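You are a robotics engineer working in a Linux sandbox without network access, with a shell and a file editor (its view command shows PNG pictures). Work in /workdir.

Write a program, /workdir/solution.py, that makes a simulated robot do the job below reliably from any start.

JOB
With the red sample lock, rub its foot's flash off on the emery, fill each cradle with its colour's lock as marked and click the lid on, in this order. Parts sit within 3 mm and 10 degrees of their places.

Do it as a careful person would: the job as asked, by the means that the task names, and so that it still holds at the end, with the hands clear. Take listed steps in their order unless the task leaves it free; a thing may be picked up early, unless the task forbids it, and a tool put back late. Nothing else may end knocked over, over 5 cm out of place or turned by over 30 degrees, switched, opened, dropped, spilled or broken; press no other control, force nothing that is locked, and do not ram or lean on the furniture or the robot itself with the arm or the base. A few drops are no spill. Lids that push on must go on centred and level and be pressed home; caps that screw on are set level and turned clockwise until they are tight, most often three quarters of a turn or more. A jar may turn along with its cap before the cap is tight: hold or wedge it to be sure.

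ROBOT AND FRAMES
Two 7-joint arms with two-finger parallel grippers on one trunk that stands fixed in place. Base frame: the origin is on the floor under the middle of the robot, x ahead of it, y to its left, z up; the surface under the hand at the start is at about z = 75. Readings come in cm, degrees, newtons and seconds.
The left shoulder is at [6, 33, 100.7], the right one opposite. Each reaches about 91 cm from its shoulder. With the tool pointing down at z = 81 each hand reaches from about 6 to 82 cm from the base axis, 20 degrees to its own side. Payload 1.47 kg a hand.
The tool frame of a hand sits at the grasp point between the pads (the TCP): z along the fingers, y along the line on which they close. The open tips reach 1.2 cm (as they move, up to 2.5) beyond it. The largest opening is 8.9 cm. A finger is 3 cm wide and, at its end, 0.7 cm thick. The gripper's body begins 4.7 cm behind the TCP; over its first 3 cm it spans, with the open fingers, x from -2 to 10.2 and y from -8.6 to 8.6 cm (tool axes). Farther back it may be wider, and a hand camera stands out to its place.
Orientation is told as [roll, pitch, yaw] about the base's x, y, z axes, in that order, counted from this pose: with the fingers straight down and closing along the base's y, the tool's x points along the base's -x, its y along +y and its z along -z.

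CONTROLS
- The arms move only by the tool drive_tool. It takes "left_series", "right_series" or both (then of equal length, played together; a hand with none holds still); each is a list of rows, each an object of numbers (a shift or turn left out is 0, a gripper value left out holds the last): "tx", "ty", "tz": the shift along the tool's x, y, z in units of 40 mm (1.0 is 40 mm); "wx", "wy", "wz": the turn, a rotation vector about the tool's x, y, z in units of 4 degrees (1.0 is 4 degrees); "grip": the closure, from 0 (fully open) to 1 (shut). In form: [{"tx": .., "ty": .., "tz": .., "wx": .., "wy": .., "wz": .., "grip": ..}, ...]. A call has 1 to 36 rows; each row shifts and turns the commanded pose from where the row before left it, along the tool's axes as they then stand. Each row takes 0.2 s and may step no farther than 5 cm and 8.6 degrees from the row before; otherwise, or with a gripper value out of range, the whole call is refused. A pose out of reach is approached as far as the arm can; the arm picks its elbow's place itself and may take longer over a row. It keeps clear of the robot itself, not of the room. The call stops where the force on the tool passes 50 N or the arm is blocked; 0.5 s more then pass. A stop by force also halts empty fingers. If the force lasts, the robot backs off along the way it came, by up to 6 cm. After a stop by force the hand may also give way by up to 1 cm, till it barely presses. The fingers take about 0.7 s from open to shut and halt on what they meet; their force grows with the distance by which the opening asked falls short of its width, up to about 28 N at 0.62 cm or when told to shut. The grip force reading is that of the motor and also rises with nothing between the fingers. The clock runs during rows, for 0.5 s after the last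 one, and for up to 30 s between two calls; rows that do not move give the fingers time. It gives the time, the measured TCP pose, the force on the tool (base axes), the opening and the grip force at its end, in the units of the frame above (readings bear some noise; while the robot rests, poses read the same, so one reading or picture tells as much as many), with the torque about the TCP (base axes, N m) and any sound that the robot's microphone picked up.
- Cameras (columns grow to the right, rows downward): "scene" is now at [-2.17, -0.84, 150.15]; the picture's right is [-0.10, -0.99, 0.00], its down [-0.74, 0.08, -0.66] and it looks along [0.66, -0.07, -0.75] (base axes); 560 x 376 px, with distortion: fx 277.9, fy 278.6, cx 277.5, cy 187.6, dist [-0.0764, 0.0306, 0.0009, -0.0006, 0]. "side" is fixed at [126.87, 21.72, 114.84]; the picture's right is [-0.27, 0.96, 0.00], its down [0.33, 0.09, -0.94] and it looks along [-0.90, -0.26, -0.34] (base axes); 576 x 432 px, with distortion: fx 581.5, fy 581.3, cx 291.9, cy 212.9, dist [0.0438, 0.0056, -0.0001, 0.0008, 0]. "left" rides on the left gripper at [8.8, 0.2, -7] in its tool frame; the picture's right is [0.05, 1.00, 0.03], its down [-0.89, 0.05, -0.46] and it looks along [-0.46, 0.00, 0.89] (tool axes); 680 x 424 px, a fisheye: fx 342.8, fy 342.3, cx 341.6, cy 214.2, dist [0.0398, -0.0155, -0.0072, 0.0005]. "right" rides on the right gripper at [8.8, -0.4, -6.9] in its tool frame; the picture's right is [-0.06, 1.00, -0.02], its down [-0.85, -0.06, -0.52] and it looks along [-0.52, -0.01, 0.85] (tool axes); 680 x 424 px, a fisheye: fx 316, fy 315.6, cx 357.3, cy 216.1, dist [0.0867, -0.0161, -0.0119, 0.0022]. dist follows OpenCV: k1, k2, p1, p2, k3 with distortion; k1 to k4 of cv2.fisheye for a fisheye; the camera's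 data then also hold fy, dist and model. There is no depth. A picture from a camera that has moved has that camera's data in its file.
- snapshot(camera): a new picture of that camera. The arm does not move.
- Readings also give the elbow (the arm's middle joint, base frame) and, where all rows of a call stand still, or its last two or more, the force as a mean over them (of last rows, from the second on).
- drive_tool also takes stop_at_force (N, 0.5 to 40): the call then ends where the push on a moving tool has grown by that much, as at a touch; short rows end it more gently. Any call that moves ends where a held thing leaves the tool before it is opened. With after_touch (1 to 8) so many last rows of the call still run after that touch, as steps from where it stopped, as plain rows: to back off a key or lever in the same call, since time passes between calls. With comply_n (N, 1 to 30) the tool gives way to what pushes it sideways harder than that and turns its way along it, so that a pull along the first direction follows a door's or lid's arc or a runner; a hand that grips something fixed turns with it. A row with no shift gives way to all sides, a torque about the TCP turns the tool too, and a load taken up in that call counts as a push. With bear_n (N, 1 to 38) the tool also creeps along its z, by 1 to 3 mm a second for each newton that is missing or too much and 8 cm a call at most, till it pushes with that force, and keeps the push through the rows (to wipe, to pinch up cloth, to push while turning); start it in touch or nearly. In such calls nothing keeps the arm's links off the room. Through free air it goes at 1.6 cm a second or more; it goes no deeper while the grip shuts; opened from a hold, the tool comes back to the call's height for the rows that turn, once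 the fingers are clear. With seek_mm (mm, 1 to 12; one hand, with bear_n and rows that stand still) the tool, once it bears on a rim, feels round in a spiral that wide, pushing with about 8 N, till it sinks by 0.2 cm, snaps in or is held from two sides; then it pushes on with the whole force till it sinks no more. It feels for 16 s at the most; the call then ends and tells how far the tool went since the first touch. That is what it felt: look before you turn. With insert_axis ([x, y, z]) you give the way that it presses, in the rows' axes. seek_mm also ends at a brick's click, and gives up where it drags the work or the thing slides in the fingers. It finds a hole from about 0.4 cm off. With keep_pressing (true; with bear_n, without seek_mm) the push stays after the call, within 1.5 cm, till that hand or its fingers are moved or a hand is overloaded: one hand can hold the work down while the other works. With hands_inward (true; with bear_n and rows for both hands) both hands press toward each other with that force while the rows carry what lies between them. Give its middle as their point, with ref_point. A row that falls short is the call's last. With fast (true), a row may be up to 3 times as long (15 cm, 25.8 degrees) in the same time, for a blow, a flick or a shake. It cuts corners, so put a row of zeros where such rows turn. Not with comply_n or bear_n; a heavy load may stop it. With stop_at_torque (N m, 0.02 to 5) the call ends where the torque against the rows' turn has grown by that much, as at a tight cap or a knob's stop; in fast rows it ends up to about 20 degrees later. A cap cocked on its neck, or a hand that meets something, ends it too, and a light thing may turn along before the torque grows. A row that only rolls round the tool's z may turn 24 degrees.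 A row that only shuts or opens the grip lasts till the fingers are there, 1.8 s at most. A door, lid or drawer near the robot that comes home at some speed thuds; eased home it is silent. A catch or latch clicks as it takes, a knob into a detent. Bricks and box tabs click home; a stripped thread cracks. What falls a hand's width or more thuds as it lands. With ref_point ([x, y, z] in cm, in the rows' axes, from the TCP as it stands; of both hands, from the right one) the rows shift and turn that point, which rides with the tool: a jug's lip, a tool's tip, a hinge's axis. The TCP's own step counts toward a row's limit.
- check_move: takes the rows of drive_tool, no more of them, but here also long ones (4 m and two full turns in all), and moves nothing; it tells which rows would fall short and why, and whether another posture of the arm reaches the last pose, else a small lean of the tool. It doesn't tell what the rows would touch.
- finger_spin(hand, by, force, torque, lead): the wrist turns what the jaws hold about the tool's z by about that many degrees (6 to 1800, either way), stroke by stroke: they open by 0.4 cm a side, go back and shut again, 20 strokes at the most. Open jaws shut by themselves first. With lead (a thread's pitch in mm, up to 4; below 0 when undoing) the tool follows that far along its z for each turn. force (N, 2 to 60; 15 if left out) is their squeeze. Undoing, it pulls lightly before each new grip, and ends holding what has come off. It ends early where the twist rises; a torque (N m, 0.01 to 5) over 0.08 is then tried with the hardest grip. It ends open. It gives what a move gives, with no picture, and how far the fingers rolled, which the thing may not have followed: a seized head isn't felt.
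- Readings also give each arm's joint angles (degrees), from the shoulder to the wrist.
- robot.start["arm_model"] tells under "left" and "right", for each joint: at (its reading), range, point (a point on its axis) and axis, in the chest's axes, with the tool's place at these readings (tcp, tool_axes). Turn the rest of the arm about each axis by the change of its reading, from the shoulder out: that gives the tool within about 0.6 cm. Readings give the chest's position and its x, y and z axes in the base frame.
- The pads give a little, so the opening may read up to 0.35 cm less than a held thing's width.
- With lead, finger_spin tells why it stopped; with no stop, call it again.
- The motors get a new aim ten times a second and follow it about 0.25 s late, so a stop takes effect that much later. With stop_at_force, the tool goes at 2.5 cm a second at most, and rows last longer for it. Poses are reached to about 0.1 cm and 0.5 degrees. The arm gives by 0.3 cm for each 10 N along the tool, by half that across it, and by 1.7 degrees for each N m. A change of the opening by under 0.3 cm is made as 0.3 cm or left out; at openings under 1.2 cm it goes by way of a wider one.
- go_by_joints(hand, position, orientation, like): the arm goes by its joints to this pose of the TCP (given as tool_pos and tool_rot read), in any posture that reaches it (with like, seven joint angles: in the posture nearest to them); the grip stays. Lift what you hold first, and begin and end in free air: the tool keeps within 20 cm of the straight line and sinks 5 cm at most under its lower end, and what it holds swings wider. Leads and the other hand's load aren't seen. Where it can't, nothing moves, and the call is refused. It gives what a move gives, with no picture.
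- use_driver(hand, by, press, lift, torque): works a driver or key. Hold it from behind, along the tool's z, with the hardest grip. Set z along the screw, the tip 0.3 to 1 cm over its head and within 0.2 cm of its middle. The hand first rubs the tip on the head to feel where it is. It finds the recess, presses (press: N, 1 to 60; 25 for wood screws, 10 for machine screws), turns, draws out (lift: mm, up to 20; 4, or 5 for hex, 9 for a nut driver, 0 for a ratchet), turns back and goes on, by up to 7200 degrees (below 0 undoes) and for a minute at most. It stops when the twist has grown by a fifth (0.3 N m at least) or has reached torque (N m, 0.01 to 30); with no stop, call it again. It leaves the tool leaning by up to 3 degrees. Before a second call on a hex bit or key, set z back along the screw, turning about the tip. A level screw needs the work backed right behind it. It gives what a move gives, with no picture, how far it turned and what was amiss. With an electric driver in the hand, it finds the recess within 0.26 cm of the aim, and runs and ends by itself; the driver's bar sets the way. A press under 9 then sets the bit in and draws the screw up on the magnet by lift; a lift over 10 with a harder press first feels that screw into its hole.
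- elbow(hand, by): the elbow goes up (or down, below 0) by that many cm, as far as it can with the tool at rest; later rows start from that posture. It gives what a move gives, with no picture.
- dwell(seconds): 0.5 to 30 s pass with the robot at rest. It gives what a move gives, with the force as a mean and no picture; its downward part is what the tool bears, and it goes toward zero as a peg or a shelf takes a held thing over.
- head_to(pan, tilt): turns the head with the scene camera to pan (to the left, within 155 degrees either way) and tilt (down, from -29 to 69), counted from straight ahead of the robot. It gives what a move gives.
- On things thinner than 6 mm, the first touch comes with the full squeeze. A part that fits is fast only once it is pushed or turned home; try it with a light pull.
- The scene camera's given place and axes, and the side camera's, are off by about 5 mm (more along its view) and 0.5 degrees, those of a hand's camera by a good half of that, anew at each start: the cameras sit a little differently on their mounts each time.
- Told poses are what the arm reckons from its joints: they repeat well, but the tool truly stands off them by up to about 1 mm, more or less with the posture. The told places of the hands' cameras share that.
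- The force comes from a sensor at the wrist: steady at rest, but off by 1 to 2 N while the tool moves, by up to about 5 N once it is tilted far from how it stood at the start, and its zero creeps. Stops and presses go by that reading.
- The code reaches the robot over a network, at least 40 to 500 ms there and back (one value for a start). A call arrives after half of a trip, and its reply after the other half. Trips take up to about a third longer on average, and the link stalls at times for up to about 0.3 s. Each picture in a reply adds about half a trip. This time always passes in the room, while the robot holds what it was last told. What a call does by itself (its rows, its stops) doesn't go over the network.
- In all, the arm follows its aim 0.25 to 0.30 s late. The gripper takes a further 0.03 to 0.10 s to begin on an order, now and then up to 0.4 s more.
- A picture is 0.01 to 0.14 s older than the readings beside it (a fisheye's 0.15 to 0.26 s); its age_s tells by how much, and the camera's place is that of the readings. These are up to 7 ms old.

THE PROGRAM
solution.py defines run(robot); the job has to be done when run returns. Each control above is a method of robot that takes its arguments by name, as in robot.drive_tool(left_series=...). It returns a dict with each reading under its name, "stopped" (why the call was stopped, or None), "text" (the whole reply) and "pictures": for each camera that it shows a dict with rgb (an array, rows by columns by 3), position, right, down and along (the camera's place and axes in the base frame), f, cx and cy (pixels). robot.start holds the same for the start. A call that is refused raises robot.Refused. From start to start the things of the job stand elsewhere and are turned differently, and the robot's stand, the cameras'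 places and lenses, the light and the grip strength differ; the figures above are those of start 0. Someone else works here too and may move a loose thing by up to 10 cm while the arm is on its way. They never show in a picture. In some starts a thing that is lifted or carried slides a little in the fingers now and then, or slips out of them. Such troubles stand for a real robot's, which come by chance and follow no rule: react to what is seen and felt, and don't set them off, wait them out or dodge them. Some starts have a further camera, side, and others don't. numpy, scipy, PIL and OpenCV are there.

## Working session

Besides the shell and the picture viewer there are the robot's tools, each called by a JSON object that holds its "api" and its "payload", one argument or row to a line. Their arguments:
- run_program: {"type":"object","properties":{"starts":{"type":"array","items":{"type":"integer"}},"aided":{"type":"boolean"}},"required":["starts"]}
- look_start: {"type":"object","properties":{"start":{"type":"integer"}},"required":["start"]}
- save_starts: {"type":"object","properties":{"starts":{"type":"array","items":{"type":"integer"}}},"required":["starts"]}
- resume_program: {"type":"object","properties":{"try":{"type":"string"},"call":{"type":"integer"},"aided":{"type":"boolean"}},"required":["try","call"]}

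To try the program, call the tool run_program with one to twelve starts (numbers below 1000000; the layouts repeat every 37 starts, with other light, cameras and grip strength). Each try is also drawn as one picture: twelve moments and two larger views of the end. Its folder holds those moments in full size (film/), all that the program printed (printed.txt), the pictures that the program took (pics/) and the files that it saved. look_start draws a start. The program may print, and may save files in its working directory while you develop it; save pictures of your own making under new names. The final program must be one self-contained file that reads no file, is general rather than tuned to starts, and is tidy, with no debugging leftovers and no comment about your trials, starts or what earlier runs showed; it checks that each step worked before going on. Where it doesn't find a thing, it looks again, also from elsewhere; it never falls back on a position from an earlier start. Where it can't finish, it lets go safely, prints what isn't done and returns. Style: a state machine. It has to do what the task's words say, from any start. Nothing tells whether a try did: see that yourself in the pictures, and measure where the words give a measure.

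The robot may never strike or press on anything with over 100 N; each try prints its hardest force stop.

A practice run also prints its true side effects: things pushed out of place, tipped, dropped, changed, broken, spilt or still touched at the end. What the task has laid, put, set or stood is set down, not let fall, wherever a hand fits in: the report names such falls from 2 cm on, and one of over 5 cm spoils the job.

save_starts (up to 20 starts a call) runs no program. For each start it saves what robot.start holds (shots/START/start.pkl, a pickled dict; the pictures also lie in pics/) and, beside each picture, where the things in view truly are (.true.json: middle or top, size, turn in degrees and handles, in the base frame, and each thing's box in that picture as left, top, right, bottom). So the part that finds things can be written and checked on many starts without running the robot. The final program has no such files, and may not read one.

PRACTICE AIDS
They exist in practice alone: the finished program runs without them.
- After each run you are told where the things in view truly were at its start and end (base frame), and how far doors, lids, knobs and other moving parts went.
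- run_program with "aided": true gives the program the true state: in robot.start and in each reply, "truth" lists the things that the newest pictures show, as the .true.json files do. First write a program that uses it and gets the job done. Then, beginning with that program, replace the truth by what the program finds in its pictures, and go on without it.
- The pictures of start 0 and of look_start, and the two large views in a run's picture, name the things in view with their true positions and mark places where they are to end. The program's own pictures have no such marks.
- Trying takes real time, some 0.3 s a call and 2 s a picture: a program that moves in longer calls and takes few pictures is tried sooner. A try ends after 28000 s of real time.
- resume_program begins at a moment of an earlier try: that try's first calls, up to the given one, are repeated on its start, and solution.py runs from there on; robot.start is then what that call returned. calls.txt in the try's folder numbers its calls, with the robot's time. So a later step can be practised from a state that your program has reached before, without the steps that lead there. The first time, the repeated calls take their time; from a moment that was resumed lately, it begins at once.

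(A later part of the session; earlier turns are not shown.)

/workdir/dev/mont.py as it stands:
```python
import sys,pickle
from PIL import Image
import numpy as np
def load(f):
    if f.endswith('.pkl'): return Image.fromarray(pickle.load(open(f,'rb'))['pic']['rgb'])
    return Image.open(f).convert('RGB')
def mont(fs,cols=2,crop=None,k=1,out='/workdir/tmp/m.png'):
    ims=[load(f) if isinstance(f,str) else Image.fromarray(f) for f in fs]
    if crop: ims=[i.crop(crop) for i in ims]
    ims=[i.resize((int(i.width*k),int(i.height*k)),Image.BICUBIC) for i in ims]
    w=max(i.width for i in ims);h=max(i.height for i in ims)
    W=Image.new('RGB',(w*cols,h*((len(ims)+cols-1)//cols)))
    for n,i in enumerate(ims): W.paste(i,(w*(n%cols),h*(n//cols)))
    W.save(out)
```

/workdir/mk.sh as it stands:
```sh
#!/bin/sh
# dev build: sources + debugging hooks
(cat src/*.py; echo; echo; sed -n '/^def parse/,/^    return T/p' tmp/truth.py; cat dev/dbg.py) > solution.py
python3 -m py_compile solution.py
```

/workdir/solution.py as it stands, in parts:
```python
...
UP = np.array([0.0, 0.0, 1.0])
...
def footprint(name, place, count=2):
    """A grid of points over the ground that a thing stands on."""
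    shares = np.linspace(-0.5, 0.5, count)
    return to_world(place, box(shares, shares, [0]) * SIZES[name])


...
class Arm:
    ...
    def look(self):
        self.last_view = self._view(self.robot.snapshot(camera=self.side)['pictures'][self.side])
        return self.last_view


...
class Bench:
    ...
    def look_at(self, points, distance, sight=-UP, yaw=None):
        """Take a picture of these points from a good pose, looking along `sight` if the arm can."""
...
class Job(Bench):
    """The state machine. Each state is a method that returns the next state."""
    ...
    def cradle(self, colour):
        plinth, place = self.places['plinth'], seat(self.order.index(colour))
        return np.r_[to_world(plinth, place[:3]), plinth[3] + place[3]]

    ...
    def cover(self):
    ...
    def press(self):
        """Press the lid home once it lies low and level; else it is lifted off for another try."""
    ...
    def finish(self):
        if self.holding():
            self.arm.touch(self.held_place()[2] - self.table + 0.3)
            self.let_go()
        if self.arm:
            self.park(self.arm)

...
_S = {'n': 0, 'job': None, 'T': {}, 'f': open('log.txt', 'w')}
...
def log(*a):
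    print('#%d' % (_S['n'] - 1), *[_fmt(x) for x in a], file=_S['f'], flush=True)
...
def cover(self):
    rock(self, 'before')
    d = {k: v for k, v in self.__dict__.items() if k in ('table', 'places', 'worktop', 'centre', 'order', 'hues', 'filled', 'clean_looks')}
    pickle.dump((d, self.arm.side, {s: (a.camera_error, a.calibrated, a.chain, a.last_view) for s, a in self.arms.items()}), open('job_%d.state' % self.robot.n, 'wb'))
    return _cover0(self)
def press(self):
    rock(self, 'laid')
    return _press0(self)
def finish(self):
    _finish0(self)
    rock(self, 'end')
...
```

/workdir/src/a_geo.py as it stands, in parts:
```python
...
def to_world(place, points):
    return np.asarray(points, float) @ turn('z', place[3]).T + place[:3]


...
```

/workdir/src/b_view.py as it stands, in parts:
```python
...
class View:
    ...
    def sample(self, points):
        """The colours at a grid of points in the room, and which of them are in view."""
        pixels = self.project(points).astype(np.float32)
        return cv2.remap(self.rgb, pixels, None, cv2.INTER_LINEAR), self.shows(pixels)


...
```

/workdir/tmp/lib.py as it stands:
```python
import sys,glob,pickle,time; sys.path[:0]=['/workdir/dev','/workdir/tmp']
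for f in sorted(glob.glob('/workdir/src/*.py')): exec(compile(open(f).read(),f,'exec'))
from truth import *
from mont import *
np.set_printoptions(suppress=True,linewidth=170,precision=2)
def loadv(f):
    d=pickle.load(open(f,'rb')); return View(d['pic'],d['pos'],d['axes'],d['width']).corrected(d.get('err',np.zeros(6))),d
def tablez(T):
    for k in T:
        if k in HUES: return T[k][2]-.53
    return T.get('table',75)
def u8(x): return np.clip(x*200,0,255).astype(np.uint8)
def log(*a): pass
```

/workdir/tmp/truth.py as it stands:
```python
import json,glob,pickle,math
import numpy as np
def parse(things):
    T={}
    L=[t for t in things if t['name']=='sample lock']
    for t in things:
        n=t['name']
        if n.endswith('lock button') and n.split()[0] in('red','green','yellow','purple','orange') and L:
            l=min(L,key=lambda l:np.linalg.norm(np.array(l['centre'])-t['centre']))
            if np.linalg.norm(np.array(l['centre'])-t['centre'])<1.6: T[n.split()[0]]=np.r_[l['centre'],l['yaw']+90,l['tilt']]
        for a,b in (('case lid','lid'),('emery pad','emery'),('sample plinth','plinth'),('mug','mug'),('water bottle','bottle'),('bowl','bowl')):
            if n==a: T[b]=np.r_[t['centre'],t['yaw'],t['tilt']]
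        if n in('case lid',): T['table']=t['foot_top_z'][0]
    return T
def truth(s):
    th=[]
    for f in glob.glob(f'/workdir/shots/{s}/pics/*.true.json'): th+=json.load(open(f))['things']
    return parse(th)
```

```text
truly, at the end (base frame, cm): sample lock middle [73.7, -4.4, 77.8], turned 21.0 degrees; sample lock middle [78.9, -2.7, 77.8], turned 18.0 degrees; sample lock middle [76.5, -3.6, 77.8], turned 18.0 degrees; sample lock middle [71.1, -5.3, 77.8], turned 18.0 degrees; sample lock middle [68.4, -6.1, 77.8], turned 18.0 degrees; case lid middle [59.0, -22.1, 77.2], turned 104.0 degrees; purple lock button middle [70.7, -4.2, 77.8], slid to -0.0 (shut 0.0, open 0.4); red lock button middle [73.3, -3.4, 77.8], slid to -0.0 (shut 0.0, open 0.4); orange lock button middle [68.0, -5.1, 77.8], slid to -0.0 (shut 0.0, open 0.4); sample plinth middle [73.5, -3.5, 76.8], turned -162.0 degrees; yellow lock button middle [76.1, -2.5, 77.8], slid to -0.0 (shut 0.0, open 0.4); green lock button middle [78.6, -1.6, 77.8], slid to -0.0 (shut 0.0, open 0.4); springless cord lock middle [86.4, -6.7, 76.4], turned 19.0 degrees; cord lock button middle [87.5, -6.3, 76.4], slid to -0.0 (shut 0.0, open 0.4); cord lock button middle [85.1, -10.5, 76.4], slid to -0.0 (shut 0.0, open 0.4); blocked cord lock middle [85.0, -11.6, 76.4], turned 177.0 degrees
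truly, parts that move: yellow lock button slides from 0 (shut) to 4 (open) mm: -0 at the start, -0 to -0 on the way, -0 at the end; green lock button slides from 0 (shut) to 4 (open) mm: -0 at the start, -0 to -0 on the way, -0 at the end; red lock button slides from 0 (shut) to 4 (open) mm: -0 at the start, -0 to -0 on the way, -0 at the end; orange lock button slides from 0 (shut) to 4 (open) mm: -0 at the start, -0 to -0 on the way, -0 at the end; cord lock button slides from 0 (shut) to 4 (open) mm: -0 at the start, -0 to -0 on the way, -0 at the end; purple lock button slides from 0 (shut) to 4 (open) mm: -0 at the start, -0 to -0 on the way, -0 at the end
Traceback (most recent call last):
  File "solution.py", line 1527, in run
    _S['job'].run()
    ~~~~~~~~~~~~~^^
  File "solution.py", line 1419, in run
    following = state()
  File "solution.py", line 1514, in cover
    pickle.dump((d, self.arm.side, {s: (a.camera_error, a.calibrated, a.chain, a.last_view) for s, a in self.arms.items()}), open('job_%d.state' % self.robot.n, 'wb'))
    ~~~~~~~~~~~^^^^^^^^^^^^^^^^^^^^^^^^^^^^^^^^^^^^^^^^^^^^^^^^^^^^^^^^^^^^^^^^^^^^^^^^^^^^^^^^^^^^^^^^^^^^^^^^^^^^^^^^^^^^^^^^^^^^^^^^^^^^^^^^^^^^^^^^^^^^^^^^^^^^^^^^
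_pickle.PicklingError: Can't pickle <class '<run_path>.Chain'>: import of module '<run_path>' failed

start 77: the program crashed; ended at 410 s after 239 calls; force stops 0; side effects: none; picture: runs/038_start77/film.png
truly, at the start (base frame, cm): sample lock middle [68.2, 13.1, 75.4], turned -61.0 degrees; sample lock middle [58.0, -1.5, 75.4], turned -149.0 degrees; sample lock middle [50.9, 2.6, 75.4], turned -178.0 degrees; sample lock middle [52.8, 5.6, 75.4], turned 177.0 degrees; sample lock middle [56.2, 9.3, 75.4], turned -50.0 degrees; case lid middle [44.1, -15.0, 76.2], turned -16.0 degrees; yellow lock button middle [50.9, 1.5, 75.4], slid to -0.0 (shut 0.0, open 0.4); green lock button middle [58.6, -2.5, 75.4], slid to -0.0 (shut 0.0, open 0.4); purple lock button middle [52.8, 4.5, 75.4], slid to -0.0 (shut 0.0, open 0.4); sample plinth middle [65.9, -1.4, 75.8], turned -110.0 degrees; orange lock button middle [57.1, 10.0, 75.4], slid to -0.0 (shut 0.0, open 0.4); mug middle [49.2, -39.2, 79.5], turned 152.0 degrees; cord lock button middle [73.3, -15.0, 75.4], slid to -0.0 (shut 0.0, open 0.4); cord lock middle [74.5, -14.9, 75.4], turned 1.0 degrees; bowl middle [64.8, -37.0, 77.0], turned 21.0 degrees; blocked cord lock middle [77.1, -12.7, 75.4], turned 110.0 degrees
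truly, at the end (base frame, cm): sample lock middle [66.9, -1.6, 76.9], turned 70.0 degrees; sample lock middle [68.8, 3.5, 76.9], turned 70.0 degrees; sample lock middle [67.8, 0.9, 76.9], turned 70.0 degrees; sample lock middle [65.8, -4.3, 76.9], turned 70.0 degrees; sample lock middle [64.9, -6.9, 76.9], turned 70.0 degrees; case lid middle [44.1, -15.0, 76.2], turned -16.0 degrees; red lock button middle [65.8, -1.2, 76.9], slid to -0.0 (shut 0.0, open 0.4); purple lock button middle [64.7, -3.9, 76.9], slid to -0.0 (shut 0.0, open 0.4); yellow lock button middle [66.7, 1.3, 76.9], slid to -0.0 (shut 0.0, open 0.4); orange lock button middle [63.8, -6.5, 76.9], slid to -0.0 (shut 0.0, open 0.4); sample plinth middle [65.9, -1.4, 75.8], turned -110.0 degrees; green lock button middle [67.7, 3.9, 76.9], slid to -0.0 (shut 0.0, open 0.4); cord lock button middle [73.3, -15.0, 75.4], slid to -0.0 (shut 0.0, open 0.4); cord lock middle [74.5, -14.9, 75.4], turned 1.0 degrees; springless cord lock middle [80.6, -2.9, 75.4], turned 25.0 degrees; cord lock button middle [79.8, -6.8, 75.4], slid to -0.0 (shut 0.0, open 0.4)
truly, parts that move: yellow lock button slides from 0 (shut) to 4 (open) mm: -0 at the start, -0 to -0 on the way, -0 at the end; green lock button slides from 0 (shut) to 4 (open) mm: -0 at the start, -0 to -0 on the way, -0 at the end; purple lock button slides from 0 (shut) to 4 (open) mm: -0 at the start, -0 to -0 on the way, -0 at the end; orange lock button slides from 0 (shut) to 4 (open) mm: -0 at the start, -0 to -0 on the way, -0 at the end; cord lock button slides from 0 (shut) to 4 (open) mm: -0 at the start, -0 to -0 on the way, -0 at the end; red lock button slides from 0 (shut) to 4 (open) mm: -0 at the start, -0 to -0 on the way, -0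 at the end
Traceback (most recent call last):
  File "solution.py", line 1527, in run
    _S['job'].run()
    ~~~~~~~~~~~~~^^
  File "solution.py", line 1419, in run
    following = state()
  File "solution.py", line 1514, in cover
    pickle.dump((d, self.arm.side, {s: (a.camera_error, a.calibrated, a.chain, a.last_view) for s, a in self.arms.items()}), open('job_%d.state' % self.robot.n, 'wb'))
    ~~~~~~~~~~~^^^^^^^^^^^^^^^^^^^^^^^^^^^^^^^^^^^^^^^^^^^^^^^^^^^^^^^^^^^^^^^^^^^^^^^^^^^^^^^^^^^^^^^^^^^^^^^^^^^^^^^^^^^^^^^^^^^^^^^^^^^^^^^^^^^^^^^^^^^^^^^^^^^^^^^^
_pickle.PicklingError: Can't pickle <class '<run_path>.Chain'>: import of module '<run_path>' failed

start 78: the program crashed; ended at 388 s after 222 calls; force stops 0; side effects: none; picture: runs/038_start78/film.png
truly, at the start (base frame, cm): sample lock middle [54.3, 45.6, 76.4], turned -55.0 degrees; sample lock middle [43.7, 29.5, 76.4], turned -79.0 degrees; sample lock middle [46.1, 18.5, 76.4], turned -160.0 degrees; sample lock middle [48.8, 47.2, 76.4], turned -139.0 degrees; sample lock middle [44.3, 36.6, 76.4], turned -24.0 degrees; case lid middle [52.7, 9.4, 77.2], turned 102.0 degrees; emery pad middle [50.7, 55.6, 76.5], turned -127.0 degrees; purple lock button middle [49.5, 46.4, 76.4], slid to -0.0 (shut 0.0, open 0.4); yellow lock button middle [46.4, 17.4, 76.4], slid to -0.0 (shut 0.0, open 0.4); orange lock button middle [44.7, 37.7, 76.4], slid to -0.0 (shut 0.0, open 0.4); red lock button middle [55.2, 46.2, 76.4], slid to -0.0 (shut 0.0, open 0.4); green lock button middle [44.8, 29.7, 76.4], slid to -0.0 (shut 0.0, open 0.4); sample plinth middle [55.5, 34.3, 76.8], turned -42.0 degrees; mug middle [64.9, -8.8, 80.5], turned -139.0 degrees; lid middle [77.8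, -9.5, 96.8], turned 91.0 degrees
truly, at the end (base frame, cm): sample lock middle [56.1, 35.0, 77.8], turned 138.0 degrees; sample lock middle [52.0, 38.8, 77.8], turned 138.0 degrees; sample lock middle [54.0, 36.9, 77.8], turned 139.0 degrees; sample lock middle [58.2, 33.1, 77.8], turned 137.0 degrees; sample lock middle [60.2, 31.2, 77.8], turned 137.0 degrees; case lid middle [52.7, 9.4, 77.2], turned 102.0 degrees; red lock button middle [55.3, 34.1, 77.8], slid to -0.0 (shut 0.0, open 0.4); yellow lock button middle [53.2, 36.1, 77.8], slid to -0.0 (shut 0.0, open 0.4); sample plinth middle [55.5, 34.3, 76.8], turned -42.0 degrees; purple lock button middle [57.5, 32.3, 77.8], slid to -0.0 (shut 0.0, open 0.4); green lock button middle [51.2, 37.9, 77.8], slid to -0.0 (shut 0.0, open 0.4); orange lock button middle [59.5, 30.4, 77.8], slid to -0.0 (shut 0.0, open 0.4); springless cord lock middle [68.6, 40.8, 76.4], turned 63.0 degrees; cord lock button middle [69.1, 41.8, 76.4], slid to -0.0 (shut 0.0, open 0.4); cord lock button middle [70.3, 37.2, 76.4], slid to -0.0 (shut 0.0, open 0.4); blocked cord lock middle [71.1, 36.3, 76.4], turned -139.0 degrees
truly, parts that move: purple lock button slides from 0 (shut) to 4 (open) mm: -0 at the start, -0 to -0 on the way, -0 at the end; yellow lock button slides from 0 (shut) to 4 (open) mm: -0 at the start, -0 to -0 on the way, -0 at the end; orange lock button slides from 0 (shut) to 4 (open) mm: -0 at the start, -0 to -0 on the way, -0 at the end; red lock button slides from 0 (shut) to 4 (open) mm: -0 at the start, -0 to -0 on the way, -0 at the end; green lock button slides from 0 (shut) to 4 (open) mm: -0 at the start, -0 to -0 on the way, -0 at the end; cord lock button slides from 0 (shut) to 4 (open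) mm: -0 at the start, -0 to -0 on the way, -0 at the end
Traceback (most recent call last):
  File "solution.py", line 1527, in run
    _S['job'].run()
    ~~~~~~~~~~~~~^^
  File "solution.py", line 1419, in run
    following = state()
  File "solution.py", line 1514, in cover
    pickle.dump((d, self.arm.side, {s: (a.camera_error, a.calibrated, a.chain, a.last_view) for s, a in self.arms.items()}), open('job_%d.state' % self.robot.n, 'wb'))
    ~~~~~~~~~~~^^^^^^^^^^^^^^^^^^^^^^^^^^^^^^^^^^^^^^^^^^^^^^^^^^^^^^^^^^^^^^^^^^^^^^^^^^^^^^^^^^^^^^^^^^^^^^^^^^^^^^^^^^^^^^^^^^^^^^^^^^^^^^^^^^^^^^^^^^^^^^^^^^^^^^^^
_pickle.PicklingError: Can't pickle <class '<run_path>.Chain'>: import of module '<run_path>' failed

start 79: the program crashed; ended at 482 s after 223 calls; force stops 0; side effects: none; picture: runs/038_start79/film.png
truly, at the start (base frame, cm): sample lock middle [34.5, 53.5, 75.3], turned -42.0 degrees; sample lock middle [34.5, 38.2, 75.3], turned -73.0 degrees; sample lock middle [42.6, 25.3, 75.3], turned -154.0 degrees; sample lock middle [40.0, 47.0, 75.3], turned -122.0 degrees; sample lock middle [36.6, 48.1, 75.3], turned -26.0 degrees; case lid middle [46.6, 14.9, 76.1], turned -56.0 degrees; orange lock button middle [37.1, 49.1, 75.3], slid to -0.0 (shut 0.0, open 0.4); red lock button middle [35.3, 54.4, 75.3], slid to -0.0 (shut 0.0, open 0.4); purple lock button middle [40.9, 46.4, 75.3], slid to -0.0 (shut 0.0, open 0.4); emery pad middle [46.3, 54.7, 75.4], turned -97.0 degrees; green lock button middle [35.6, 38.5, 75.3], slid to -0.0 (shut 0.0, open 0.4); sample plinth middle [46.9, 40.1, 75.7], turned -94.0 degrees; springless cord lock middle [59.8, 47.0, 75.3], turned 64.0 degrees; cord lock button middle [60.3, 48.1,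 75.3], slid to -0.0 (shut 0.0, open 0.4); lid middle [69.6, -2.2, 95.7], turned 97.0 degrees; cord lock button middle [61.6, 43.5, 75.3], slid to -0.0 (shut 0.0, open 0.4)
truly, at the end (base frame, cm): sample lock middle [47.9, 40.1, 76.7], turned 85.0 degrees; sample lock middle [48.2, 45.6, 76.7], turned 85.0 degrees; sample lock middle [48.1, 42.8, 76.7], turned 86.0 degrees; sample lock middle [47.7, 37.2, 76.7], turned 85.0 degrees; sample lock middle [47.5, 34.5, 76.7], turned 86.0 degrees; case lid middle [46.6, 14.9, 76.1], turned -56.0 degrees; yellow lock button middle [47.0, 42.9, 76.7], slid to -0.0 (shut 0.0, open 0.4); red lock button middle [46.8, 40.2, 76.7], slid to -0.0 (shut 0.0, open 0.4); green lock button middle [47.1, 45.7, 76.7], slid to -0.0 (shut 0.0, open 0.4); sample plinth middle [46.9, 40.1, 75.7], turned -94.0 degrees; purple lock button middle [46.6, 37.3, 76.7], slid to -0.0 (shut 0.0, open 0.4); orange lock button middle [46.3, 34.6, 76.7], slid to -0.0 (shut 0.0, open 0.4); emery pad middle [46.3, 54.7, 75.4], turned -97.0 degrees; springless cord lock middle [59.8, 47.0, 75.3], turned 64.0 degrees; cord lock button middle [60.3, 48.1, 75.3], slid to -0.0 (shut 0.0, open 0.4); cord lock button middle [61.6, 43.5, 75.3], slid to -0.0 (shut 0.0, open 0.4)
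truly, parts that move: orange lock button slides from 0 (shut) to 4 (open) mm: -0 at the start, -0 to -0 on the way, -0 at the end; red lock button slides from 0 (shut) to 4 (open) mm: -0 at the start, -0 to -0 on the way, -0 at the end; purple lock button slides from 0 (shut) to 4 (open) mm: -0 at the start, -0 to -0 on the way, -0 at the end; green lock button slides from 0 (shut) to 4 (open) mm: -0 at the start, -0 to -0 on the way, -0 at the end; cord lock button slides from 0 (shut) to 4 (open) mm: -0 at the start, -0 to -0 on the way, -0 at the end; yellow lock button slides from 0 (shut) to 4 (open) mm: -0 at the start, -0 to -0 on the way, -0 at the end
Traceback (most recent call last):
  File "solution.py", line 1527, in run
    _S['job'].run()
    ~~~~~~~~~~~~~^^
  File "solution.py", line 1419, in run
    following = state()
  File "solution.py", line 1514, in cover
    pickle.dump((d, self.arm.side, {s: (a.camera_error, a.calibrated, a.chain, a.last_view) for s, a in self.arms.items()}), open('job_%d.state' % self.robot.n, 'wb'))
    ~~~~~~~~~~~^^^^^^^^^^^^^^^^^^^^^^^^^^^^^^^^^^^^^^^^^^^^^^^^^^^^^^^^^^^^^^^^^^^^^^^^^^^^^^^^^^^^^^^^^^^^^^^^^^^^^^^^^^^^^^^^^^^^^^^^^^^^^^^^^^^^^^^^^^^^^^^^^^^^^^^^
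_pickle.PicklingError: Can't pickle <class '<run_path>.Chain'>: import of module '<run_path>' failed

start 80: the program crashed; ended at 379 s after 226 calls; force stops 0; side effects: none; picture: runs/038_start80/film.png
truly, at the start (base frame, cm): sample lock middle [38.0, 37.8, 74.9], turned -43.0 degrees; sample lock middle [43.6, 24.7, 74.9], turned -56.0 degrees; sample lock middle [35.6, 18.7, 74.9], turned -161.0 degrees; sample lock middle [38.5, 30.3, 74.9], turned -121.0 degrees; sample lock middle [54.9, 18.0, 74.9], turned 39.0 degrees; case lid middle [52.6, 5.6, 75.7], turned 49.0 degrees; mug middle [59.7, -12.3, 79.3], turned -130.0 degrees; orange lock button middle [54.1, 18.9, 74.9], slid to -0.0 (shut 0.0, open 0.4); yellow lock button middle [36.0, 17.6, 74.9], slid to -0.0 (shut 0.0, open 0.4); lid middle [73.3, -11.9, 95.4], turned 104.0 degrees; green lock button middle [44.6, 25.3, 74.9], slid to -0.0 (shut 0.0, open 0.4); bowl middle [70.7, 2.4, 76.8], turned 56.0 degrees; water bottle middle [73.3, -11.9, 85.0], turned 104.0 degrees; red lock button middle [38.8, 38.6, 74.9], slid to -0.0 (shut 0.0, open 0.4); purple lock button middle [39.5, 29.7, 74.9], slid to -0.0 (shut 0.0, open 0.4); emery pad middle [54.3, 51.9, 75.1], turned -102.0 degrees
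truly, at the end (base frame, cm): sample lock middle [54.4, 31.4, 76.4], turned 110.0 degrees; sample lock middle [52.5, 36.8, 76.4], turned 110.0 degrees; sample lock middle [53.5, 34.2, 76.4], turned 110.0 degrees; sample lock middle [55.5, 28.9, 76.4], turned 110.0 degrees; sample lock middle [56.3, 26.3, 76.4], turned 110.0 degrees; case lid middle [52.6, 5.6, 75.7], turned 49.0 degrees; yellow lock button middle [52.5, 33.9, 76.4], slid to -0.0 (shut 0.0, open 0.4); red lock button middle [53.3, 31.0, 76.4], slid to -0.0 (shut 0.0, open 0.4); green lock button middle [51.5, 36.4, 76.4], slid to -0.0 (shut 0.0, open 0.4); purple lock button middle [54.4, 28.6, 76.4], slid to -0.0 (shut 0.0, open 0.4); sample plinth middle [53.6, 31.2, 75.3], turned -70.0 degrees; orange lock button middle [55.2, 25.9, 76.4], slid to -0.0 (shut 0.0, open 0.4); springless cord lock middle [65.6, 37.7, 74.9], turned 58.0 degrees; cord lock button middle [67.1, 34.0, 74.9], slid to -0.0 (shut 0.0, open 0.4); cord lock button middle [66.2, 38.7, 74.9], slid to -0.0 (shut 0.0, open 0.4); cord lock button middle [66.3, 23.6, 74.9], slid to -0.0 (shut 0.0, open 0.4)
truly, parts that move: orange lock button slides from 0 (shut) to 4 (open) mm: -0 at the start, -0 to -0 on the way, -0 at the end; yellow lock button slides from 0 (shut) to 4 (open) mm: -0 at the start, -0 to -0 on the way, -0 at the end; green lock button slides from 0 (shut) to 4 (open) mm: -0 at the start, -0 to -0 on the way, -0 at the end; red lock button slides from 0 (shut) to 4 (open) mm: -0 at the start, -0 to -0 on the way, -0 at the end; purple lock button slides from 0 (shut) to 4 (open) mm: -0 at the start, -0 to -0 on the way, -0 at the end; cord lock button slides from 0 (shut) to 4 (open) mm: -0 at the start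, -0 to -0 on the way, -0 at the end
Traceback (most recent call last):
  File "solution.py", line 1527, in run
    _S['job'].run()
    ~~~~~~~~~~~~~^^
  File "solution.py", line 1419, in run
    following = state()
  File "solution.py", line 1514, in cover
    pickle.dump((d, self.arm.side, {s: (a.camera_error, a.calibrated, a.chain, a.last_view) for s, a in self.arms.items()}), open('job_%d.state' % self.robot.n, 'wb'))
    ~~~~~~~~~~~^^^^^^^^^^^^^^^^^^^^^^^^^^^^^^^^^^^^^^^^^^^^^^^^^^^^^^^^^^^^^^^^^^^^^^^^^^^^^^^^^^^^^^^^^^^^^^^^^^^^^^^^^^^^^^^^^^^^^^^^^^^^^^^^^^^^^^^^^^^^^^^^^^^^^^^^
_pickle.PicklingError: Can't pickle <class '<run_path>.Chain'>: import of module '<run_path>' failed

start 81: the program crashed; ended at 338 s after 219 calls; force stops 0; side effects: none; picture: runs/038_start81/film.png
truly, at the start (base frame, cm): sample lock middle [41.1, 55.3, 76.0], turned -2.0 degrees; sample lock middle [41.6, 29.7, 76.0], turned -57.0 degrees; sample lock middle [49.3, 25.0, 76.0], turned -155.0 degrees; sample lock middle [40.1, 50.9, 76.0], turned -117.0 degrees; sample lock middle [36.2, 33.7, 76.0], turned -14.0 degrees; case lid middle [44.4, 10.8, 76.8], turned -63.0 degrees; purple lock button middle [41.1, 50.4, 76.0], slid to -0.0 (shut 0.0, open 0.4); red lock button middle [41.2, 56.4, 76.0], slid to -0.0 (shut 0.0, open 0.4); sample plinth middle [49.2, 38.4, 76.4], turned -134.0 degrees; emery pad middle [51.3, 55.8, 76.1], turned -133.0 degrees; orange lock button middle [36.5, 34.8, 76.0], slid to -0.0 (shut 0.0, open 0.4); mug middle [63.5, -0.8, 79.9], turned -72.0 degrees; green lock button middle [42.5, 30.4, 76.0], slid to -0.0 (shut 0.0, open 0.4); springless cord lock middle [62.2, 45.5, 76.0], turned 66.0 degrees; lid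 middle [77.0, -4.4, 96.4], turned 126.0 degrees; cord lock button middle [64.1, 42.0, 76.0], slid to -0.0 (shut 0.0, open 0.4)
truly, at the end (base frame, cm): sample lock middle [50.0, 37.9, 77.4], turned 46.0 degrees; sample lock middle [53.8, 41.8, 77.4], turned 46.0 degrees; sample lock middle [51.8, 39.9, 77.4], turned 46.0 degrees; sample lock middle [48.0, 35.7, 77.4], turned 46.0 degrees; sample lock middle [46.1, 33.8, 77.4], turned 46.0 degrees; case lid middle [44.4, 10.8, 76.8], turned -63.0 degrees; red lock button middle [49.2, 38.7, 77.4], slid to -0.0 (shut 0.0, open 0.4); yellow lock button middle [51.0, 40.7, 77.4], slid to -0.0 (shut 0.0, open 0.4); purple lock button middle [47.1, 36.5, 77.4], slid to -0.0 (shut 0.0, open 0.4); sample plinth middle [49.2, 38.4, 76.4], turned -134.0 degrees; orange lock button middle [45.3, 34.6, 77.4], slid to -0.0 (shut 0.0, open 0.4); green lock button middle [53.0, 42.5, 77.4], slid to -0.0 (shut 0.0, open 0.4); emery pad middle [51.3, 55.8, 76.1], turned -133.0 degrees; springless cord lock middle [62.2, 45.5, 76.0], turned 66.0 degrees; cord lock button middle [62.7, 46.5, 76.0], slid to -0.0 (shut 0.0, open 0.4); cord lock button middle [64.1, 42.0, 76.0], slid to -0.0 (shut 0.0, open 0.4)
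truly, parts that move: purple lock button slides from 0 (shut) to 4 (open) mm: -0 at the start, -0 to -0 on the way, -0 at the end; red lock button slides from 0 (shut) to 4 (open) mm: -0 at the start, -0 to -0 on the way, -0 at the end; orange lock button slides from 0 (shut) to 4 (open) mm: -0 at the start, -0 to -0 on the way, -0 at the end; green lock button slides from 0 (shut) to 4 (open) mm: -0 at the start, -0 to -0 on the way, -0 at the end; cord lock button slides from 0 (shut) to 4 (open) mm: -0 at the start, -0 to -0 on the way, -0 at the end; yellow lock button slides from 0 (shut) to 4 (open) mm: -0 at the start, -0 to -0 on the way, -0 at the end
Traceback (most recent call last):
  File "solution.py", line 1527, in run
    _S['job'].run()
    ~~~~~~~~~~~~~^^
  File "solution.py", line 1419, in run
    following = state()
  File "solution.py", line 1514, in cover
    pickle.dump((d, self.arm.side, {s: (a.camera_error, a.calibrated, a.chain, a.last_view) for s, a in self.arms.items()}), open('job_%d.state' % self.robot.n, 'wb'))
    ~~~~~~~~~~~^^^^^^^^^^^^^^^^^^^^^^^^^^^^^^^^^^^^^^^^^^^^^^^^^^^^^^^^^^^^^^^^^^^^^^^^^^^^^^^^^^^^^^^^^^^^^^^^^^^^^^^^^^^^^^^^^^^^^^^^^^^^^^^^^^^^^^^^^^^^^^^^^^^^^^^^
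_pickle.PicklingError: Can't pickle <class '<run_path>.Chain'>: import of module '<run_path>' failed
```

```bash
cd /workdir && for r in runs/038*; do echo == $r; grep -E 'ROCK|SETBACK|^#[0-9]+ (lid|seek|lidtop) |snap\]' $r/log.txt | cut -d' ' -f2- | tr '\n' ';' | sed 's/0\.00/0/g'; echo; done
```

```text
== runs/038_start48
ROCK before [0 0 0 0 0 0] [55.50 -10.80];
== runs/038_start60
ROCK before [0 0 0.22 0 0 0] [55.20 -15.00];
== runs/038_start74
ROCK before [0 0 0 0 0 0] [57.80 -11.20];
== runs/038_start75
ROCK before [0 0 0 0 0 0] [38.30 14.00];
== runs/038_start76
ROCK before [0 0 0 0 0 0] [59.00 -22.10];
== runs/038_start77
ROCK before [0 0 0 0 0 0] [44.10 -15.00];
== runs/038_start78
ROCK before [0 0 0 0 0 0] [52.70 9.40];
== runs/038_start79
ROCK before [0 0 0 0 0 0] [46.60 14.90];
== runs/038_start80
ROCK before [0 0 0 0 0 0] [52.60 5.60];
== runs/038_start81
ROCK before [0 0 0 0 0 0] [44.40 10.80];
== runs/038_start85
ROCK before [0 0 0 0 0 0] [55.50 -10.80];
== runs/038_start97
ROCK before [0 0 0 0 0 0] [55.20 -15.00];
```

```bash
cd /workdir && ls runs/038_start60/pics | tail -4; python3 - <<'EOF'
import json,glob,collections
c=collections.Counter()
for s in sorted(glob.glob('shots/*')):
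    seen={}
    for f in glob.glob(s+'/pics/*.true.json'):
        for t in json.load(open(f))['things']:
            if t['name']=='sample lock': seen[tuple(t['centre'])]=round(t['foot_top_z'][1]-t['foot_top_z'][0],1)
    c.update(seen.values())
print(c)
print(json.load(open(f))['things'][0], json.load(open(f)).keys())
EOF
cat > dev/resume.py <<'EOF'

# ---- resume helper: rebuild the job's knowledge from a try's looks
import glob
def restore(robot, folder):
    looks = [pickle.load(open(f, 'rb')) for f in sorted(glob.glob('/workdir/runs/%s/*.pkl' % folder))]
    d = looks[-1]
    base = pickle.load(open(sorted(glob.glob('/workdir/shots/*/start.pkl'))[0], 'rb'))
    class R:
        start = dict(robot.start); Refused = robot.Refused
        def __getattr__(self, k): return getattr(robot, k)
    R.start['pictures'] = {c: robot.snapshot(camera=c)['pictures'][c] for c in ('left', 'right', 'scene')}
    R.start.setdefault('arm_model', base['arm_model'])
    job = _S['job'] = Job(R())
    job.places, job.table, job.filled, job.arm = dict(d['places']), d['table'], list(d['filled']), job.arms[d['side']]
    for l in looks:
        if np.abs(l['err']).max() > 0: job.arms[l['side']].camera_error, job.arms[l['side']].calibrated = l['err'], True
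    line = [l for l in open('/workdir/runs/%s/log.txt' % folder) if ' letters ' in l][-1]
    job.order = line.split('[')[1].strip(']\n').split()
    full = max(looks, key=lambda l: len(l['places']))['places']
    job.worktop = np.vstack([footprint(n, p) for n, p in full.items()])
    job.clean_looks = 2
    return job
def rock(job, tag, n=8):
    L = []
    for k in range(n):
        r = job.robot.dwell(seconds=0.5 + 0.1 * (k % 3))
        L.append([t['centre'][:2] + [t['foot_top_z'][1] - t['foot_top_z'][0]] for t in r.get('truth') or [] if t['name'] in ('sample lock', 'case lid')])
    L = np.array(L)
    log('ROCK', tag, np.linalg.norm(np.ptp(L[..., :2], axis=0), axis=1)[:5], 'roll', L[..., 2].max(0)[:5], L[-1, -1, :2])
EOF
./mk.sh && cat dev/resume.py >> solution.py && cat >> solution.py <<'EOF'
def run(robot):
    job = restore(robot, '038_start60')
    rock(job, 'first')
    job.look_at(footprint('yellow', job.cradle('yellow')), 12)
    for k in range(11):
        job.arm.look()
    job.cover()
    rock(job, 'laid')
    job.press()
    rock(job, 'pressed')
    job.look_at(footprint('plinth', job.places['plinth'], 5) + UP * 2, 12)
    for k in range(7):
        job.arm.look()
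    job.finish()
EOF
python3 -m py_compile solution.py
```

```text
289_left.json
289_left.png
294_left.json
294_left.png
Counter({1.1: 95, 1.0: 30})
{'name': 'sample lock', 'centre': [57.2, 46.5, 76.3], 'size': [1.1, 1.1, 1.6], 'yaw': -70.0, 'tilt': 90, 'foot_top_z': [75.8, 76.9], 'box': [326, 182, 338, 198]} dict_keys(['time_s', 'things'])
```

{"api": "resume_program", "payload": {
  "try": "038_start60",
  "call": 265,
  "aided": true
}}

```text
start 60: the program ran to its end; ended at 609 s after 99 calls; force stops 0; side effects: none; picture: runs/039_start60/film.png
truly, at the start (base frame, cm): sample lock middle [72.5, 23.4, 74.8], turned -46.0 degrees; sample lock middle [57.4, -3.0, 74.8], turned -92.0 degrees; sample lock middle [59.6, 12.5, 74.8], turned 160.0 degrees; sample lock middle [74.2, 15.4, 74.8], turned -132.0 degrees; sample lock middle [64.1, 9.8, 74.8], turned -16.0 degrees; case lid middle [55.2, -15.0, 75.6], turned -71.0 degrees; mug middle [50.1, -32.6, 78.9], turned -175.0 degrees; green lock button middle [58.5, -3.0, 74.8], slid to -0.0 (shut 0.0, open 0.4); lid middle [61.7, -44.6, 95.2], turned 67.0 degrees; yellow lock button middle [59.2, 11.5, 74.8], slid to -0.0 (shut 0.0, open 0.4); bowl middle [65.8, -33.8, 76.6], turned 18.0 degrees; orange lock button middle [64.4, 10.9, 74.8], slid to -0.0 (shut 0.0, open 0.4); water bottle middle [61.7, -44.6, 84.9], turned 67.0 degrees; sample plinth middle [72.2, 3.5, 75.2], turned -109.0 degrees
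truly, at the end (base frame, cm): sample lock middle [73.3, 3.3, 76.2], turned 70.0 degrees; sample lock middle [75.1, 8.6, 76.2], turned 71.0 degrees; sample lock middle [74.3, 5.9, 76.2], turned 71.0 degrees; sample lock middle [72.4, 0.5, 76.2], turned 71.0 degrees; sample lock middle [71.5, -2.0, 76.2], turned 68.0 degrees; case lid middle [72.4, 3.5, 75.9], turned -109.0 degrees; lid middle [61.7, -44.6, 95.2], turned 67.0 degrees; mug middle [50.1, -32.6, 78.9], turned -175.0 degrees; water bottle middle [61.7, -44.6, 84.9], turned 67.0 degrees
truly, parts that move: green lock button slides from 0 (shut) to 4 (open) mm: -0 at the start, -0 to -0 on the way, -0 at the end; yellow lock button slides from 0 (shut) to 4 (open) mm: -0 at the start, -0 to -0 on the way, -0 at the end; orange lock button slides from 0 (shut) to 4 (open) mm: -0 at the start, -0 to -0 on the way, -0 at the end; purple lock button slides from 0 (shut) to 4 (open) mm: -0 at the start, -0 to -0 on the way, -0 at the end; cord lock button slides from 0 (shut) to 4 (open) mm: -0 at the start, -0 to -0 on the way, -0 at the end; red lock button slides from 0 (shut) to 4 (open) mm: -0 at the start, -0 to -0 on the way, -0 at the end
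```

```bash
cd /workdir && cat runs/039_start60/log.txt | sed 's/0\.00/0/g'; ls runs/039_start60 | tr '\n' ' '; head -28 runs/039_start60/calls.txt | tail -16 | tr '\n' ';'
```

```text
#-1 ROCK first [0 0 0.22 0 0] roll [1.20 1.00 1.20 1.40 1.00] [55.20 -15.00]
#12 block lid [55.36 -14.99 74.44 108.00] 0.94
#12 fit lid [55.32 -14.94 74.44 109.20] 0.94
#12 route lid right 55 None
#14 calib right [0.04 -0.10 0.58 0.09 0.10 -0.19] 0.68
#15 second lid [-0.21 -0.02 0 -0.12] 0.58
#16 inhand [-0.04 -0.01 -0.10] 0.16 0.50
#16 lid -0
#16 ROCK laid [0 0 0.14 0 0] roll [1.20 1.00 1.20 1.40 1.00] [72.30 3.40]
#16 lidtop -0.13
#16 press 10 [] [-4.40 -4.30 11.00]
#16 press 16 [] [-5.10 -4.20 15.70]
#16 CALL snap | None [72.55 3.78 80.07] 0
#16 press 24 [snap] [-8.90 -6.30 23.50]
#16 ROCK pressed [0 0 0.22 0 0] roll [1.20 1.00 1.20 1.40 1.00] [72.40 3.50]
#17 MOVED yellow [74.00 5.80 76.20 161.00 90] [74.30 6.00 76.20 161.00 90]
000_<module>-_run_code.pkl 001_<module>-_run_code.pkl 002_<module>-_run_code.pkl 003_<module>-_run_code.pkl 004_<module>-_run_code.pkl 005_<module>-_run_code.pkl 006_<module>-_run_code.pkl 007_<module>-_run_code.pkl 008_<module>-_run_code.pkl 009_<module>-_run_code.pkl 010_<module>-_run_code.pkl 011_<module>-_run_code.pkl 012_locate-take.pkl 013_calibrate-take.pkl 014_calibrate-take.pkl 015_take-cover.pkl 016_cover-<module>.pkl 017_<module>-_run_code.pkl 018_<module>-_run_code.pkl 019_<module>-_run_code.pkl 020_<module>-_run_code.pkl 021_<module>-_run_code.pkl 022_<module>-_run_code.pkl 023_<module>-_run_code.pkl 024_<module>-_run_code.pkl calls.txt film film.png log.txt pics printed.txt solution.py 13 22.6 s snapshot;14 25.0 s drive_tool;15 25.2 s snapshot;16 27.6 s drive_tool;17 27.9 s snapshot;18 31.1 s drive_tool;19 31.3 s snapshot;20 38.7 s drive_tool;21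 40.1 s go_by_joints;22 40.3 s snapshot;23 48.9 s drive_tool;24 50.7 s drive_tool;25 52.2 s go_by_joints;26 52.4 s snapshot;27 56.3 s drive_tool;28 56.5 s snapshot;
```

```bash
cd /workdir && cat > tmp/rk2.py <<'EOF'
exec(open('tmp/lib.py').read())
fs=sorted(glob.glob('runs/039_start60/*.pkl'))
xs,ys=np.meshgrid(np.arange(-7.5,7.5,.0125),np.arange(2.6,-2.4,-.0125))
ims=[]
for group in (fs[:12],fs[17:]):
    st=[]
    for f in group:
        v,d=loadv(f); pl=d['places']['plinth']
        st.append(v.sample(to_world(pl,np.dstack([xs,ys,np.full_like(xs,2.0)])))[0])
    st=np.array(st)
    ims.append(u8(st[0]))
    sd=np.ptp(ndimage.gaussian_filter(st,(0,4,4,0)),axis=0)
    ims.append(u8(sd*5)[30:290])
cv2.imwrite('tmp/m.png',np.vstack(ims)[...,::-1])
EOF
python3 tmp/rk2.py
```

```text
(no output)
```

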